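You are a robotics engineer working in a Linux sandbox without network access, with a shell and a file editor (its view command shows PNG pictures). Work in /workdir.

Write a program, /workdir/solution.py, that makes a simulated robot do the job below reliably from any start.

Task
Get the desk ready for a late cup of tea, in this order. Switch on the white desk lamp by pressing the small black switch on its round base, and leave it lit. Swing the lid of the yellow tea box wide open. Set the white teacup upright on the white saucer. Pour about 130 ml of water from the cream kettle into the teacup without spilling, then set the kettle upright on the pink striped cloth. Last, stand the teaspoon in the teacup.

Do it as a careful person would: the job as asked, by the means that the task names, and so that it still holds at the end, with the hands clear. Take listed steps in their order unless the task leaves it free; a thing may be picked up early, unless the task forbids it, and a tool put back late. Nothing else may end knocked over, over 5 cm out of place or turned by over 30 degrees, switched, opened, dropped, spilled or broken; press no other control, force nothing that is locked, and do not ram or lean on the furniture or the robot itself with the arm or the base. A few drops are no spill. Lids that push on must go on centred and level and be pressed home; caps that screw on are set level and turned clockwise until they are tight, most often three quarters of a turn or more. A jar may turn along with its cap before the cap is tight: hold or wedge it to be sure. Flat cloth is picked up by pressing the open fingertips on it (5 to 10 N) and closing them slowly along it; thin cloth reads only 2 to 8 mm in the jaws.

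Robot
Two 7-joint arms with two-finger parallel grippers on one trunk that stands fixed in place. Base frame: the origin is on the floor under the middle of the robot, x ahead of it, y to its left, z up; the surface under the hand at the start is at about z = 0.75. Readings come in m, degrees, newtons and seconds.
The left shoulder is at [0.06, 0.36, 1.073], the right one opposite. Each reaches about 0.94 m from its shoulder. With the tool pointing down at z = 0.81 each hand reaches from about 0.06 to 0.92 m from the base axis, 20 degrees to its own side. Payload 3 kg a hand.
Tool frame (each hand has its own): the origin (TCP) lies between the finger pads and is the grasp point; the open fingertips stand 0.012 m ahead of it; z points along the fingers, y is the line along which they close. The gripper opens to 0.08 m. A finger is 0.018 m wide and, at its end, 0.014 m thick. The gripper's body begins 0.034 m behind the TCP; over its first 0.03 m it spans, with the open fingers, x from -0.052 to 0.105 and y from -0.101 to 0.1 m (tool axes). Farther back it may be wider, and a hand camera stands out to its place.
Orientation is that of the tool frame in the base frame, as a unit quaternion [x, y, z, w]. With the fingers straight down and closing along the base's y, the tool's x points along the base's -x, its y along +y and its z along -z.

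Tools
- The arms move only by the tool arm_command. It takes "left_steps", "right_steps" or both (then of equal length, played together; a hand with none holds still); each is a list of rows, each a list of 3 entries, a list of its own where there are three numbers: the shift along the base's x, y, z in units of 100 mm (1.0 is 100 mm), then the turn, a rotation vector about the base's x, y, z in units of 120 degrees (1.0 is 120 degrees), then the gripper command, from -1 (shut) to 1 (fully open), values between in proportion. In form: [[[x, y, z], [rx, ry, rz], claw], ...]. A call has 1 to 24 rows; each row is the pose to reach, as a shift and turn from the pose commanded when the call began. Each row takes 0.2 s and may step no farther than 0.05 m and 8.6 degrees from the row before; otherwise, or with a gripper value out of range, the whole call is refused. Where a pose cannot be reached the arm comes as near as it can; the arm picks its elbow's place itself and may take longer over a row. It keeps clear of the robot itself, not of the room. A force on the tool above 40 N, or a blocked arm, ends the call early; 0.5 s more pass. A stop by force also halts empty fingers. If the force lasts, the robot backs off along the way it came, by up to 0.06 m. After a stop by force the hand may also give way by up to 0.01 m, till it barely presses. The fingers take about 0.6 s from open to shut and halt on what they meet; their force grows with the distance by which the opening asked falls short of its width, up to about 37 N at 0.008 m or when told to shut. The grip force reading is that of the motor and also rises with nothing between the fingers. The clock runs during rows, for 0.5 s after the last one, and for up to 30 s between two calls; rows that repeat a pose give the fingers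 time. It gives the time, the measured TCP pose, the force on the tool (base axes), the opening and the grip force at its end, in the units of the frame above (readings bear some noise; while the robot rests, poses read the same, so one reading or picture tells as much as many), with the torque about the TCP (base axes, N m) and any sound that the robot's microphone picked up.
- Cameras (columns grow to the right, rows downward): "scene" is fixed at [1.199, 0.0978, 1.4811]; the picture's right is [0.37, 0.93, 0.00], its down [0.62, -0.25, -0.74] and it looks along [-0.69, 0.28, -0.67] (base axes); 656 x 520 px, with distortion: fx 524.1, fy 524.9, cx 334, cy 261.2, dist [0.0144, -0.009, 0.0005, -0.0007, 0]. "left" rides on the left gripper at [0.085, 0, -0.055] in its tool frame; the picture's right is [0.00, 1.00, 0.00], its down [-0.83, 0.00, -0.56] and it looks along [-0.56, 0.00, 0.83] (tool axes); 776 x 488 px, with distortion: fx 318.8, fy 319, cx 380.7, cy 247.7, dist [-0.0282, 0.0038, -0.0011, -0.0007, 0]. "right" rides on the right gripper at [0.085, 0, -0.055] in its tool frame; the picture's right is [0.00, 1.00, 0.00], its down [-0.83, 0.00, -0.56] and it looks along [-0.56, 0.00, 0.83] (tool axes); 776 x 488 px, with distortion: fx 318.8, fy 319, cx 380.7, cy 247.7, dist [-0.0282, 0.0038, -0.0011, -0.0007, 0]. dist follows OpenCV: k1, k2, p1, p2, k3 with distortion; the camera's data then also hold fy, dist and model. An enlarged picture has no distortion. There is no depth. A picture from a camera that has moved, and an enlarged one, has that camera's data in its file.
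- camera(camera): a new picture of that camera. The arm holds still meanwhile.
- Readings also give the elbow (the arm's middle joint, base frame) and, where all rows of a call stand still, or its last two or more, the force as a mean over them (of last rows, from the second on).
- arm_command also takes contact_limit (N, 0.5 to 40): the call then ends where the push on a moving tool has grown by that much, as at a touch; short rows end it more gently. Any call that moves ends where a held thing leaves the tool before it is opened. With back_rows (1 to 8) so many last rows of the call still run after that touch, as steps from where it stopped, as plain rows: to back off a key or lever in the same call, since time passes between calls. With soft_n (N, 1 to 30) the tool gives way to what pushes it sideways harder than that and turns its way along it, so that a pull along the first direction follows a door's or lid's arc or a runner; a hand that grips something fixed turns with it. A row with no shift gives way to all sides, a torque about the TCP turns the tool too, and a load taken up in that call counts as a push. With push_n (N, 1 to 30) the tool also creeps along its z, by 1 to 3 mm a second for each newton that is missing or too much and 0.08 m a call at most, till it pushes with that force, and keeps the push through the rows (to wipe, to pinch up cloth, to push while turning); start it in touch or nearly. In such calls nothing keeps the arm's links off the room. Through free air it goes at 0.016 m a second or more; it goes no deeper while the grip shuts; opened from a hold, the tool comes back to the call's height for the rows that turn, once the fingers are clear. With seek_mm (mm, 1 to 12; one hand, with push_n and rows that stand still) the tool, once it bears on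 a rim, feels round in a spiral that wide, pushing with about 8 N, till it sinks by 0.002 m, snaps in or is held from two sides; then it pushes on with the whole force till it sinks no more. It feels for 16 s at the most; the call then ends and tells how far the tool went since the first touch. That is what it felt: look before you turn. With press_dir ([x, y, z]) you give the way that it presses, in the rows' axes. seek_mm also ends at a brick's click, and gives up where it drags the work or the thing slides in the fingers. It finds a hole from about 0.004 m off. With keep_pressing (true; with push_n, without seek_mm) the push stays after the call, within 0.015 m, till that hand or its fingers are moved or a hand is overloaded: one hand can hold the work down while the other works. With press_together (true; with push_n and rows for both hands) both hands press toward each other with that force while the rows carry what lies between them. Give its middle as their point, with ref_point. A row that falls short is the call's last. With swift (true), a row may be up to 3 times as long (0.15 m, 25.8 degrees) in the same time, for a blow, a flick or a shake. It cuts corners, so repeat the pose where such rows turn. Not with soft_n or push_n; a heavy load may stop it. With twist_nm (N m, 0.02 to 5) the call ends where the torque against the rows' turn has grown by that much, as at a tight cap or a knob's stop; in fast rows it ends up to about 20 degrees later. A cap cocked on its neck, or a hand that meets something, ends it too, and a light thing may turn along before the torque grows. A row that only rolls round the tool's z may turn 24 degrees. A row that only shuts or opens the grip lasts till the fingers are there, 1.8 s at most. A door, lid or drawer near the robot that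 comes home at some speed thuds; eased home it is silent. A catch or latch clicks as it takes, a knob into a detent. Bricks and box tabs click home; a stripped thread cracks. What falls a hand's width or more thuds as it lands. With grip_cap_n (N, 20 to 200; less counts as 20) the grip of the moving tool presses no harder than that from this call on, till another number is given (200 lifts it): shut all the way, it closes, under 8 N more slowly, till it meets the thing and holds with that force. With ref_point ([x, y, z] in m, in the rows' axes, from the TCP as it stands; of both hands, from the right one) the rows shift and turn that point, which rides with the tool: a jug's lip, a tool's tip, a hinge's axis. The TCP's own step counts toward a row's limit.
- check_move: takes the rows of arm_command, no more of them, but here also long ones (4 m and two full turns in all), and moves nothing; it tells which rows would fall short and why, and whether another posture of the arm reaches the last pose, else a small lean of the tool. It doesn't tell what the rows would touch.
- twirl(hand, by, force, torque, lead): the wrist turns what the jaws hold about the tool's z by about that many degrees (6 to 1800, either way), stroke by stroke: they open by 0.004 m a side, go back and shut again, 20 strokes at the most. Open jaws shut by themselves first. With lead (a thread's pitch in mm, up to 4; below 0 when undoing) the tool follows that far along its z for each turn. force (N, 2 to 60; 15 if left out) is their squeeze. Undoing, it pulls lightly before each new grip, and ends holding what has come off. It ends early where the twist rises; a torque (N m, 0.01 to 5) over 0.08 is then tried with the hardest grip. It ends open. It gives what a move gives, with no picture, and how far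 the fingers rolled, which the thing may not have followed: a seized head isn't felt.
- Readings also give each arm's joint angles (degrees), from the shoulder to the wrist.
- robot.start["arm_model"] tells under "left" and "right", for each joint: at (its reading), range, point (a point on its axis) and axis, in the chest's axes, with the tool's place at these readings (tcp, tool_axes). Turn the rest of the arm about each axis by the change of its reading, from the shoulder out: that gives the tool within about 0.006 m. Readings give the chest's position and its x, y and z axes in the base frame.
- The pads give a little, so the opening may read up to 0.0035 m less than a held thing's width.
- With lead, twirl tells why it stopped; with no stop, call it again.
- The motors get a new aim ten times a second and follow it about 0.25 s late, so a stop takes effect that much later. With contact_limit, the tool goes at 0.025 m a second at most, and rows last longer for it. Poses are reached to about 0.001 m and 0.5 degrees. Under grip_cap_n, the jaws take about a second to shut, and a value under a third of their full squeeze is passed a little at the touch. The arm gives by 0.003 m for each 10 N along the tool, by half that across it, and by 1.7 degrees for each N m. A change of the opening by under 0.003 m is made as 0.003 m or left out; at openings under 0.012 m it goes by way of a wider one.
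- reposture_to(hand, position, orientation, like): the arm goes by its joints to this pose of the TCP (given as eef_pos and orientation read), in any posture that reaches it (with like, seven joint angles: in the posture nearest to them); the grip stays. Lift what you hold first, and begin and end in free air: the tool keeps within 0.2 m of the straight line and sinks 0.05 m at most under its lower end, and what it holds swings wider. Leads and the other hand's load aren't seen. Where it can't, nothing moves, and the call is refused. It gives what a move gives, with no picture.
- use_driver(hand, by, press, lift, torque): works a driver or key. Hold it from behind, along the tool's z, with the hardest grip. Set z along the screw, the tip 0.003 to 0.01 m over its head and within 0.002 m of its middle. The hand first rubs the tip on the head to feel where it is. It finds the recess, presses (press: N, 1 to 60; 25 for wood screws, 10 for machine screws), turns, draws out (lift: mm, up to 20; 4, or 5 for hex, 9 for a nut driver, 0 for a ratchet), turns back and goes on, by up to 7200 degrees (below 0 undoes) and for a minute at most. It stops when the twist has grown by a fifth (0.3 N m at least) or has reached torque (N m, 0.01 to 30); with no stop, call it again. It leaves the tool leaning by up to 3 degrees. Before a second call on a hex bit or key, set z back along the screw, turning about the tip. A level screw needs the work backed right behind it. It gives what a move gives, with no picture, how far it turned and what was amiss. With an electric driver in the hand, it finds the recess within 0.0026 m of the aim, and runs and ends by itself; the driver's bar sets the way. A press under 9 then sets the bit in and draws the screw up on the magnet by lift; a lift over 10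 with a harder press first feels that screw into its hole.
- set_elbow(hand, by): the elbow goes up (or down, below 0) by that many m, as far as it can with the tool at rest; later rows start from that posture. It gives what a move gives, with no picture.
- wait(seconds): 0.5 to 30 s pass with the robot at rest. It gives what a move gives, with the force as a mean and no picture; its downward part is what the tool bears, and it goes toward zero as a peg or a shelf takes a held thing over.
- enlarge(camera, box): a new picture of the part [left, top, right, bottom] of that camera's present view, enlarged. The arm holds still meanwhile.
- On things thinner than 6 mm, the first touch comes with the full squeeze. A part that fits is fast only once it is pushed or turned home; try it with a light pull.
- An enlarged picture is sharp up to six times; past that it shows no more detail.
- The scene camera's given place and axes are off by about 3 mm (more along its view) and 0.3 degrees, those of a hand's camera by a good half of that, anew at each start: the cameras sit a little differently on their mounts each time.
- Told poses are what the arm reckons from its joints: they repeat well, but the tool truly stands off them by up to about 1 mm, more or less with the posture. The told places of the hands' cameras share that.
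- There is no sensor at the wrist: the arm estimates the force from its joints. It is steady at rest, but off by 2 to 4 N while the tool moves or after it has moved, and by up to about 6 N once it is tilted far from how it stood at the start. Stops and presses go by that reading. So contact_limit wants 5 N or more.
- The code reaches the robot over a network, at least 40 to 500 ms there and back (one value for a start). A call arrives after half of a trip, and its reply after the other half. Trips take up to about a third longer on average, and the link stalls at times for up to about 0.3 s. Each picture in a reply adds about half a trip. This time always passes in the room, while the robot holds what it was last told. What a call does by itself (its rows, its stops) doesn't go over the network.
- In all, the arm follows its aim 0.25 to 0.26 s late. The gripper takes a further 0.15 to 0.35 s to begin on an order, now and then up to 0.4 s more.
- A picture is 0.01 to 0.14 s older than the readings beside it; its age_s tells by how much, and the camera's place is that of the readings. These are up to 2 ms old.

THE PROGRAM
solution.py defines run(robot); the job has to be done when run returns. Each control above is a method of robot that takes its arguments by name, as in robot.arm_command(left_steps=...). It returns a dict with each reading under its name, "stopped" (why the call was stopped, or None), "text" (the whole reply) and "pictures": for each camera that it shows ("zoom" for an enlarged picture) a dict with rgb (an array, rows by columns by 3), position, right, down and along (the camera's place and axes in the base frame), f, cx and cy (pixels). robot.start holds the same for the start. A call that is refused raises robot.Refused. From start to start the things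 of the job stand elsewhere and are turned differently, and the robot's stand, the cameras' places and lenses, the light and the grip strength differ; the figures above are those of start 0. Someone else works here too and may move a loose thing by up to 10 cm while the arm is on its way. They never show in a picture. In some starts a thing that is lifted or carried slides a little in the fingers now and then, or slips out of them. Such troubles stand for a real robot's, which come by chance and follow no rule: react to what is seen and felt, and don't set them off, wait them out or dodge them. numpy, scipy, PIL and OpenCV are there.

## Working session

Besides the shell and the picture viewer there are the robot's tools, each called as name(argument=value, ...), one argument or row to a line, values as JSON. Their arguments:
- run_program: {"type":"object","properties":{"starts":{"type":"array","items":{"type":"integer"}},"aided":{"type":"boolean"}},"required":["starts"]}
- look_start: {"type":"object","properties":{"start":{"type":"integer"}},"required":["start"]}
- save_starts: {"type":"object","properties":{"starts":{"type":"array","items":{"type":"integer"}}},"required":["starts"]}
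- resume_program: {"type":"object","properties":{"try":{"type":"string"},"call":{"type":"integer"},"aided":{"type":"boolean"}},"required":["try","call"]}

Start 0 reads:
clock: 0.0
left_eef_pos: [0.3544, 0.4626, 1.101]
left_orientation: [0.0, 1.0, 0.0, 0.0]
left_force: [0.0, 0.0, 0.0]
left_torque: [0.0, 0.0, 0.0]
left_width: 0.0799
left_grasp_force: 0.0
left_joint angles: [-19.1, -45.2, -0.1, 154.1, -0.1, 71.1, -19.2]
left_elbow: [-0.097, 0.3061, 1.354]
right_eef_pos: [0.4063, 0.0571, 1.054]
right_orientation: [0.0, 1.0, 0.0, -0.001]
right_force: [0.0, 0.0, 0.0]
right_torque: [0.0, 0.0, 0.0]
right_width: 0.0799
right_grasp_force: 0.1
right_joint angles: [45.4, 0.1, 4.9, 121.0, 0.0, 58.9, 50.3]
right_elbow: [0.113, -0.2961, 1.389]
chest position: [-0.0, -0.0002, 1.073]
chest axes: [[1.0, 0.0, 0.0], [0.0, 1.0, 0.0], [0.0, 0.0, 1.0]]
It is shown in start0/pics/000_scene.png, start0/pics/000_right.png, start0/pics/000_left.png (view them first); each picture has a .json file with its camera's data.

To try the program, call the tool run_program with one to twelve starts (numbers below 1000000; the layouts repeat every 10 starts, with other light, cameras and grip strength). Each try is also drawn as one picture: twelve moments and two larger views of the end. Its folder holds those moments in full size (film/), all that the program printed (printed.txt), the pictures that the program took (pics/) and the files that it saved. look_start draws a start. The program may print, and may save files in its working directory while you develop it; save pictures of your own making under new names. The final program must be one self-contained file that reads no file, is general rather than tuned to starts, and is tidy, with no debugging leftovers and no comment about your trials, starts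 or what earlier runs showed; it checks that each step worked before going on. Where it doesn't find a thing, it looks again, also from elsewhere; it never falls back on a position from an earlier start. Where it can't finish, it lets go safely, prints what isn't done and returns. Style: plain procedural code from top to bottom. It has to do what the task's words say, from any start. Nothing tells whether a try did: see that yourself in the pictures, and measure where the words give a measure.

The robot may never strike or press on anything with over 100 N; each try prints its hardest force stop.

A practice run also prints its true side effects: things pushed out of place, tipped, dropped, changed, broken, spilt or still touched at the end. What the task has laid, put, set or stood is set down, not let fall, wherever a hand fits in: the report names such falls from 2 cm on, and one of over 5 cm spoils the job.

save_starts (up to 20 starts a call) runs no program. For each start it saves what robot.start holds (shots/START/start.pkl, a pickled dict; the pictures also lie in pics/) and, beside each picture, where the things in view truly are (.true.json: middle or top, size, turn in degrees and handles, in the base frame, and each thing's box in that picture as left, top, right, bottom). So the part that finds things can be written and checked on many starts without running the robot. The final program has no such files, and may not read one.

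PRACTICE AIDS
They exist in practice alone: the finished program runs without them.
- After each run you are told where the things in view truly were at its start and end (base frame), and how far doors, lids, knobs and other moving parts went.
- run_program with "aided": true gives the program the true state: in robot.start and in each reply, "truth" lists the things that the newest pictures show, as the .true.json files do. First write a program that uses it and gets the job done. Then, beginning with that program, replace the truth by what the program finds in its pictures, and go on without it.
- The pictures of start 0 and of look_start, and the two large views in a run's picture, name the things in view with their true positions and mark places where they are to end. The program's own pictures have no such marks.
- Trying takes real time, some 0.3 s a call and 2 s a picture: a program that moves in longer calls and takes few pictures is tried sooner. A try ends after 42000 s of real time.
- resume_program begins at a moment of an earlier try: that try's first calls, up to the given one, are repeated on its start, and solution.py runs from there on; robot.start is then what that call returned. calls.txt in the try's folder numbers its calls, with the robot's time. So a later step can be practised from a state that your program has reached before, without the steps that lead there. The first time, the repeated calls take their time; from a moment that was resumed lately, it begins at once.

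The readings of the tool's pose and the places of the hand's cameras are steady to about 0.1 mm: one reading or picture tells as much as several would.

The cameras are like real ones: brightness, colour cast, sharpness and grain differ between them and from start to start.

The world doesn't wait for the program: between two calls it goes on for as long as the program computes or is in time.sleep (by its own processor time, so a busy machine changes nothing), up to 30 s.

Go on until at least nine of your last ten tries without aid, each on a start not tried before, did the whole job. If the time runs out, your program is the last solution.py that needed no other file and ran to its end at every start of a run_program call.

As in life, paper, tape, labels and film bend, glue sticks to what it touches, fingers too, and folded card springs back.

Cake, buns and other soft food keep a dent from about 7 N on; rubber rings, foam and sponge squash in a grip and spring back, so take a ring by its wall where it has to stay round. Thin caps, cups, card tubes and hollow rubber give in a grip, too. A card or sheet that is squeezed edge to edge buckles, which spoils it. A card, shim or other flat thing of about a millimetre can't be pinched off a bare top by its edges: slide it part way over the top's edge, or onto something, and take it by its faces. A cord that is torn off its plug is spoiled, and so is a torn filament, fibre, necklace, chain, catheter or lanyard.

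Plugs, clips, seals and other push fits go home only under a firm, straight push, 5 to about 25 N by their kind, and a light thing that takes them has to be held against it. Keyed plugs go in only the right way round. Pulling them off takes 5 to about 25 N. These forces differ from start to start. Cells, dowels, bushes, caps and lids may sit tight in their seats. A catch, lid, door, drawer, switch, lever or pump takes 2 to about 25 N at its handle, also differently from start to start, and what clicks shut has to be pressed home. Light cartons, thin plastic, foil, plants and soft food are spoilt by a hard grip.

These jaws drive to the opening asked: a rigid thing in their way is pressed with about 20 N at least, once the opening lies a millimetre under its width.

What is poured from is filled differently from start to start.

```bash
cd /workdir; ls -laR . | head -50; nproc; free -g; python3 -V; python3 -c "import cv2, scipy, numpy; print(cv2.__version__, scipy.__version__, numpy.__version__)"; pip list 2>/dev/null
```

```text
.:
total 16
drwxr-xr-x  4 agent agent 4096 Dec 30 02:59 .
drwxr-xr-x 22 root  root  4096 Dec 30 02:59 ..
drwxr-xr-x  2 agent agent 4096 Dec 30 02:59 pics
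drwxr-xr-x  3 agent agent 4096 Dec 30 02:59 start0

./pics:
total 8
drwxr-xr-x 2 agent agent 4096 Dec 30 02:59 .
drwxr-xr-x 4 agent agent 4096 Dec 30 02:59 ..

./start0:
total 12
drwxr-xr-x 3 agent agent 4096 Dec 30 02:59 .
drwxr-xr-x 4 agent agent 4096 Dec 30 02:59 ..
drwxr-xr-x 2 agent agent 4096 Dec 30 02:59 pics

./start0/pics:
total 1560
drwxr-xr-x 2 agent agent   4096 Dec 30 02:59 .
drwxr-xr-x 3 agent agent   4096 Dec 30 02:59 ..
-rw-r--r-- 1 agent agent    276 Jan  1  1970 000_left.json
-rw-r--r-- 1 agent agent 494487 Jan  1  1970 000_left.png
-rw-r--r-- 1 agent agent    276 Jan  1  1970 000_right.json
-rw-r--r-- 1 agent agent 609110 Jan  1  1970 000_right.png
-rw-r--r-- 1 agent agent    273 Jan  1  1970 000_scene.json
-rw-r--r-- 1 agent agent 468065 Jan  1  1970 000_scene.png
2
               total        used        free      shared  buff/cache   available
Mem:               3           0           3           0           0           3
Swap:              0           0           0
Python 3.13.15
4.12.0 1.16.1 2.3.5
```

View /workdir/start0/pics/000_scene.png

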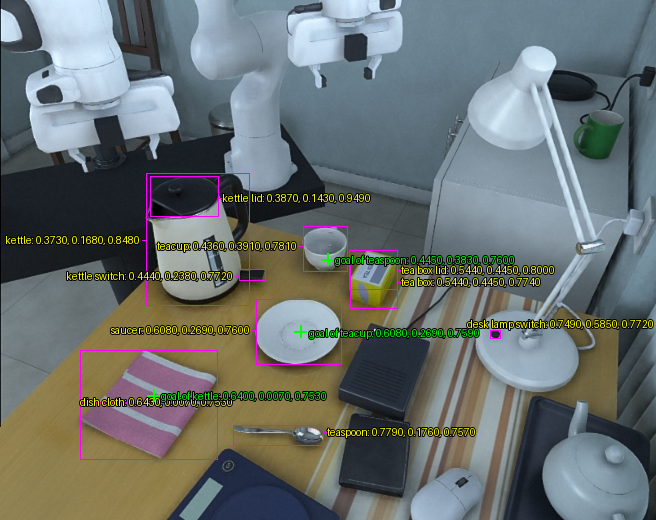

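View /workdir/start0/pics/000_right.png

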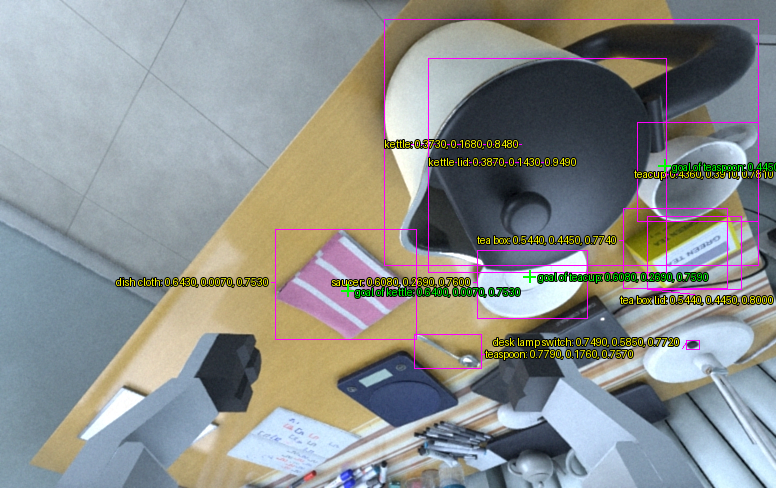

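View /workdir/start0/pics/000_left.png

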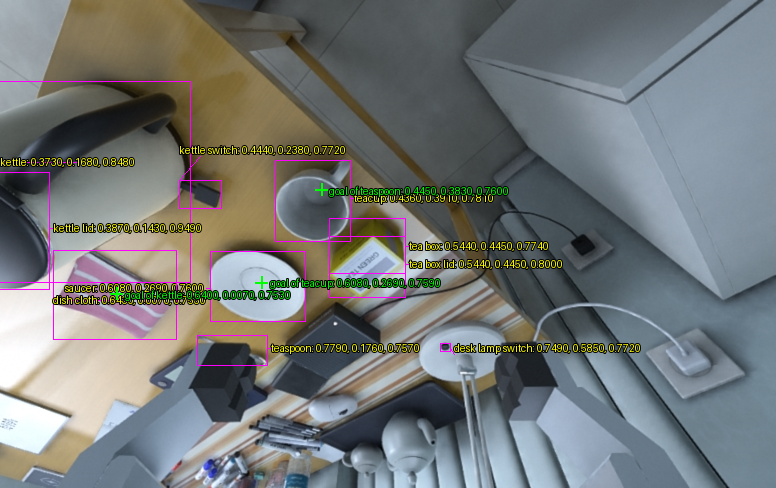

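save_starts(
  starts=[0,1,2,3,4,5,6,7,8,9,10,11,12,13,14,15,16,17,18,19],
)

```text
shots/0: start.pkl, pics/000_scene.true.json, pics/000_right.true.json, pics/000_left.true.json
shots/1: start.pkl, pics/000_scene.true.json, pics/000_right.true.json, pics/000_left.true.json
shots/2: start.pkl, pics/000_scene.true.json, pics/000_right.true.json, pics/000_left.true.json
shots/3: start.pkl, pics/000_scene.true.json, pics/000_right.true.json, pics/000_left.true.json
shots/4: start.pkl, pics/000_scene.true.json, pics/000_right.true.json, pics/000_left.true.json
shots/5: start.pkl, pics/000_scene.true.json, pics/000_right.true.json, pics/000_left.true.json
shots/6: start.pkl, pics/000_scene.true.json, pics/000_right.true.json, pics/000_left.true.json
shots/7: start.pkl, pics/000_scene.true.json, pics/000_right.true.json, pics/000_left.true.json
shots/8: start.pkl, pics/000_scene.true.json, pics/000_right.true.json, pics/000_left.true.json
shots/9: start.pkl, pics/000_scene.true.json, pics/000_right.true.json, pics/000_left.true.json
shots/10: start.pkl, pics/000_scene.true.json, pics/000_right.true.json, pics/000_left.true.json
shots/11: start.pkl, pics/000_scene.true.json, pics/000_right.true.json, pics/000_left.true.json
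shots/12: start.pkl, pics/000_scene.true.json, pics/000_right.true.json, pics/000_left.true.json
shots/13: start.pkl, pics/000_scene.true.json, pics/000_right.true.json, pics/000_left.true.json
shots/14: start.pkl, pics/000_scene.true.json, pics/000_right.true.json, pics/000_left.true.json
shots/15: start.pkl, pics/000_scene.true.json, pics/000_right.true.json, pics/000_left.true.json
shots/16: start.pkl, pics/000_scene.true.json, pics/000_right.true.json, pics/000_left.true.json
shots/17: start.pkl, pics/000_scene.true.json, pics/000_right.true.json, pics/000_left.true.json
shots/18: start.pkl, pics/000_scene.true.json, pics/000_right.true.json, pics/000_left.true.json
shots/19: start.pkl, pics/000_scene.true.json, pics/000_right.true.json, pics/000_left.true.json
```

```bash
cd /workdir; cat start0/pics/*.json; ls -R shots | head -40
```

```text
{"position": [0.2693, 0.4617, 1.1562], "right": [-0.0002, 1.0, 0.0012], "down": [0.8265, -0.0005, 0.5629], "along": [0.5629, 0.0011, -0.8265], "f": 318.8, "cx": 380.7, "cy": 247.7, "fy": 319.0, "dist": [-0.0282, 0.0038, -0.0011, -0.0007, 0], "model": "radial", "age_s": 0.028}{"position": [0.3217, 0.0567, 1.1083], "right": [0.0007, 1.0, 0.0002], "down": [0.8271, -0.0006, 0.5621], "along": [0.5621, -0.0003, -0.8271], "f": 318.8, "cx": 380.7, "cy": 247.7, "fy": 319.0, "dist": [-0.0282, 0.0038, -0.0011, -0.0007, 0], "model": "radial", "age_s": 0.023}{"position": [1.199, 0.0978, 1.4811], "right": [0.3711, 0.9286, 0.0], "down": [0.6211, -0.2482, -0.7434], "along": [-0.6903, 0.2759, -0.6688], "f": 524.1, "cx": 334.0, "cy": 261.2, "fy": 524.9, "dist": [0.0144, -0.009, 0.0005, -0.0007, 0], "model": "radial", "age_s": 0.03}shots:
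0
1
10
11
12
13
14
15
16
17
18
19
2
3
4
5
6
7
8
9

shots/0:
pics
start.pkl

shots/0/pics:
000_left.json
000_left.png
000_left.true.json
000_right.json
000_right.png
000_right.true.json
000_scene.json
000_scene.png
000_scene.true.json

shots/1:
pics
start.pkl
```

```bash
cd /workdir; cat shots/0/pics/000_scene.true.json; echo; python3 -c "
import pickle
s=pickle.load(open('shots/0/start.pkl','rb'))
for k,v in s.items():
    if k=='pictures':
        for c,p in v.items(): print(c,{a:(b if a!='rgb' else b.shape) for a,b in p.items()})
    else: print(k,':',v)
"
```

```text
{"time_s": 0.0, "things": [{"name": "desk lamp switch", "centre": [0.749, 0.585, 0.772], "handles": [[0.749, 0.585, 0.775]], "moves": "slides", "axis": [0.0, 0.0, -1.0], "now": -0.0, "shut_open": [0.0, 0.002], "box": [490, 330, 500, 338]}, {"name": "tea box lid", "centre": [0.544, 0.445, 0.8], "handles": [[0.523, 0.424, 0.8]], "moves": "turns", "axis": [-0.71, 0.71, 0.0], "pivot": [0.566, 0.467, 0.8], "now": -0.0, "shut_open": [0.0, 115.0], "box": [349, 250, 397, 289]}, {"name": "teacup", "centre": [0.436, 0.391, 0.781], "size": [0.112, 0.086, 0.062], "yaw": 140.0, "tilt": 0, "foot_top_z": [0.75, 0.812], "handles": [[0.396, 0.425, 0.79]], "box": [303, 226, 347, 271]}, {"name": "saucer", "centre": [0.608, 0.269, 0.76], "size": [0.15, 0.148, 0.02], "yaw": -45.0, "tilt": 0, "foot_top_z": [0.75, 0.77], "box": [256, 299, 341, 364]}, {"name": "kettle", "centre": [0.373, 0.168, 0.848], "size": [0.219, 0.156, 0.196], "yaw": 121.0, "tilt": 0, "foot_top_z": [0.75, 0.946], "handles": [[0.325, 0.248, 0.863]], "box": [146, 173, 249, 305]}, {"name": "dish cloth", "centre": [0.643, 0.007, 0.753], "corners": [[0.751, 0.007, 0.752], [0.645, 0.111, 0.751], [0.535, 0.008, 0.751], [0.644, -0.097, 0.751]], "top_z": 0.765, "own_corners":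 [[0.535, 0.008, 0.751], [0.539, 0.002, 0.753], [0.542, 0.006, 0.754], [0.543, 0.011, 0.756]], "lies_open": 0.27, "box": [80, 350, 217, 459]}, {"name": "teaspoon", "centre": [0.779, 0.176, 0.757], "size": [0.14, 0.029, 0.014], "yaw": 59.0, "tilt": 0, "foot_top_z": [0.75, 0.764], "handles": [[0.769, 0.159, 0.757]], "box": [233, 425, 323, 445]}, {"name": "kettle lid", "centre": [0.387, 0.143, 0.949], "handles": [[0.396, 0.13, 0.972]], "moves": "turns", "axis": [-0.86, -0.52, 0.0], "pivot": [0.358, 0.193, 0.949], "now": -0.0, "shut_open": [0.0, 82.0], "box": [150, 176, 218, 216]}, {"name": "kettle switch", "centre": [0.444, 0.238, 0.772], "handles": [[0.446, 0.243, 0.776]], "moves": "turns", "axis": [-0.87, 0.49, 0.0], "pivot": [0.425, 0.204, 0.772], "now": -0.0, "shut_open": [0.0, 14.0], "box": [239, 269, 265, 280]}, {"name": "tea box", "centre": [0.544, 0.445, 0.774], "size": [0.092, 0.06, 0.049], "yaw": -45.0, "tilt": 0, "foot_top_z": [0.75, 0.799], "box": [350, 259, 397, 308]}]}
stopped : None
text : clock: 0.0
left_eef_pos: [0.3544, 0.4626, 1.101]
left_orientation: [0.0, 1.0, 0.0, 0.0]
left_force: [0.0, 0.0, 0.0]
left_torque: [0.0, 0.0, 0.0]
left_width: 0.0799
left_grasp_force: 0.0
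left_joint angles: [-19.1, -45.2, -0.1, 154.1, -0.1, 71.1, -19.2]
left_elbow: [-0.097, 0.3061, 1.354]
right_eef_pos: [0.4063, 0.0571, 1.054]
right_orientation: [0.0, 1.0, 0.0, -0.001]
right_force: [0.0, 0.0, 0.0]
right_torque: [0.0, 0.0, 0.0]
right_width: 0.0799
right_grasp_force: 0.1
right_joint angles: [45.4, 0.1, 4.9, 121.0, 0.0, 58.9, 50.3]
right_elbow: [0.113, -0.2961, 1.389]
chest position: [-0.0, -0.0002, 1.073]
chest axes: [[1.0, 0.0, 0.0], [0.0, 1.0, 0.0], [0.0, 0.0, 1.0]]
clock : 0.0
left_eef_pos : [0.3544, 0.4626, 1.101]
left_orientation : [0.0, 1.0, 0.0, 0.0]
left_force : [0.0, 0.0, 0.0]
left_torque : [0.0, 0.0, 0.0]
left_width : 0.0799
left_grasp_force : 0.0
left_joint angles : [-19.1, -45.2, -0.1, 154.1, -0.1, 71.1, -19.2]
left_elbow : [-0.097, 0.3061, 1.354]
right_eef_pos : [0.4063, 0.0571, 1.054]
right_orientation : [0.0, 1.0, 0.0, -0.001]
right_force : [0.0, 0.0, 0.0]
right_torque : [0.0, 0.0, 0.0]
right_width : 0.0799
right_grasp_force : 0.1
right_joint angles : [45.4, 0.1, 4.9, 121.0, 0.0, 58.9, 50.3]
right_elbow : [0.113, -0.2961, 1.389]
chest position : [-0.0, -0.0002, 1.073]
chest axes : [[1.0, 0.0, 0.0], [0.0, 1.0, 0.0], [0.0, 0.0, 1.0]]
scene {'position': array([1.199 , 0.0978, 1.4811]), 'right': array([0.3711, 0.9286, 0.    ]), 'down': array([ 0.6211, -0.2482, -0.7434]), 'along': array([-0.6903,  0.2759, -0.6688]), 'f': 524.1, 'cx': 334.0, 'cy': 261.2, 'fy': 524.9, 'dist': array([ 0.0144, -0.009 ,  0.0005, -0.0007,  0.    ]), 'model': 'radial', 'age_s': 0.03, 'rgb': (520, 656, 3)}
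right {'position': array([0.3217, 0.0567, 1.1083]), 'right': array([7.e-04, 1.e+00, 2.e-04]), 'down': array([ 8.271e-01, -6.000e-04,  5.621e-01]), 'along': array([ 5.621e-01, -3.000e-04, -8.271e-01]), 'f': 318.8, 'cx': 380.7, 'cy': 247.7, 'fy': 319.0, 'dist': array([-0.0282,  0.0038, -0.0011, -0.0007,  0.    ]), 'model': 'radial', 'age_s': 0.023, 'rgb': (488, 776, 3)}
left {'position': array([0.2693, 0.4617, 1.1562]), 'right': array([-2.0e-04,  1.0e+00,  1.2e-03]), 'down': array([ 8.265e-01, -5.000e-04,  5.629e-01]), 'along': array([ 0.5629,  0.0011, -0.8265]), 'f': 318.8, 'cx': 380.7, 'cy': 247.7, 'fy': 319.0, 'dist': array([-0.0282,  0.0038, -0.0011, -0.0007,  0.    ]), 'model': 'radial', 'age_s': 0.028, 'rgb': (488, 776, 3)}
arm_model : {'left': {'at': [-19.13, -45.24, -0.1, 154.11, -0.08, 71.12, -19.17], 'range': [[-164.0, 164.0], [-99.0, 99.0], [-164.0, 164.0], [6.0, 174.0], [-164.0, 164.0], [-33.0, 179.0], [-209.0, 119.0]], 'point': [[0.06, 0.36, 0.0], [0.06, 0.36, 0.0], [-0.152, 0.2865, 0.2225], [-0.0972, 0.3056, 0.2811], [0.2712, 0.4338, 0.2349], [0.2712, 0.4338, 0.2349], [0.3543, 0.4628, 0.128]], 'axis': [[0.0, 0.0, -1.0], [-0.3277, 0.9448, 0.0], [0.6709, 0.2327, -0.7041], [-0.3288, 0.9444, -0.0012], [-0.8938, -0.3108, 0.3234], [-0.3284, 0.9445, 0.0001], [-0.0001, -0.0001, 1.0]], 'slides': [False, False, False, False, False, False, False], 'tcp': [0.3544, 0.4628, 0.028], 'tool_axes': [[-1.0, 0.0, -0.0001], [0.0, 1.0, 0.0001], [0.0001, 0.0001, -1.0]]}, 'right': {'at': [45.39, 0.14, 4.9, 121.0, 0.01, 58.93, 50.32], 'range': [[-164.0, 164.0], [-99.0, 99.0], [-164.0, 164.0], [6.0, 174.0], [-164.0, 164.0], [-33.0, 179.0], [-209.0, 119.0]], 'point': [[0.06, -0.36, 0.0], [0.06, -0.36, 0.0], [0.0605, -0.3595, 0.316], [0.1132, -0.296, 0.3158], [0.3505, -0.0103, 0.1879],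 [0.3505, -0.0103, 0.1879], [0.4066, 0.0573, 0.0808]], 'axis': [[0.0, 0.0, 1.0], [-0.7119, 0.7023, 0.0], [0.0017, 0.0017, 1.0], [-0.7692, 0.639, 0.0002], [0.5468, 0.6585, -0.5171], [-0.7692, 0.639, 0.0003], [-0.001, -0.0007, -1.0]], 'slides': [False, False, False, False, False, False, False], 'tcp': [0.4065, 0.0572, -0.0192], 'tool_axes': [[-1.0, 0.0007, 0.001], [0.0007, 1.0, -0.0007], [-0.001, -0.0007, -1.0]]}}
```

```bash
cd /workdir; mkdir -p dev view; python3 -c "
import cv2,numpy as np
for name,rng in (('a',range(0,6)),('b',range(6,12))):
    ims=[cv2.imread(f'shots/{i}/pics/000_scene.png') for i in rng]
    ims=[cv2.resize(i,(656,520)) for i in ims]
    cv2.imwrite(f'view/scenes_{name}.png',np.vstack([np.hstack(ims[:3]),np.hstack(ims[3:])]))
"
```

```text
(no output)
```

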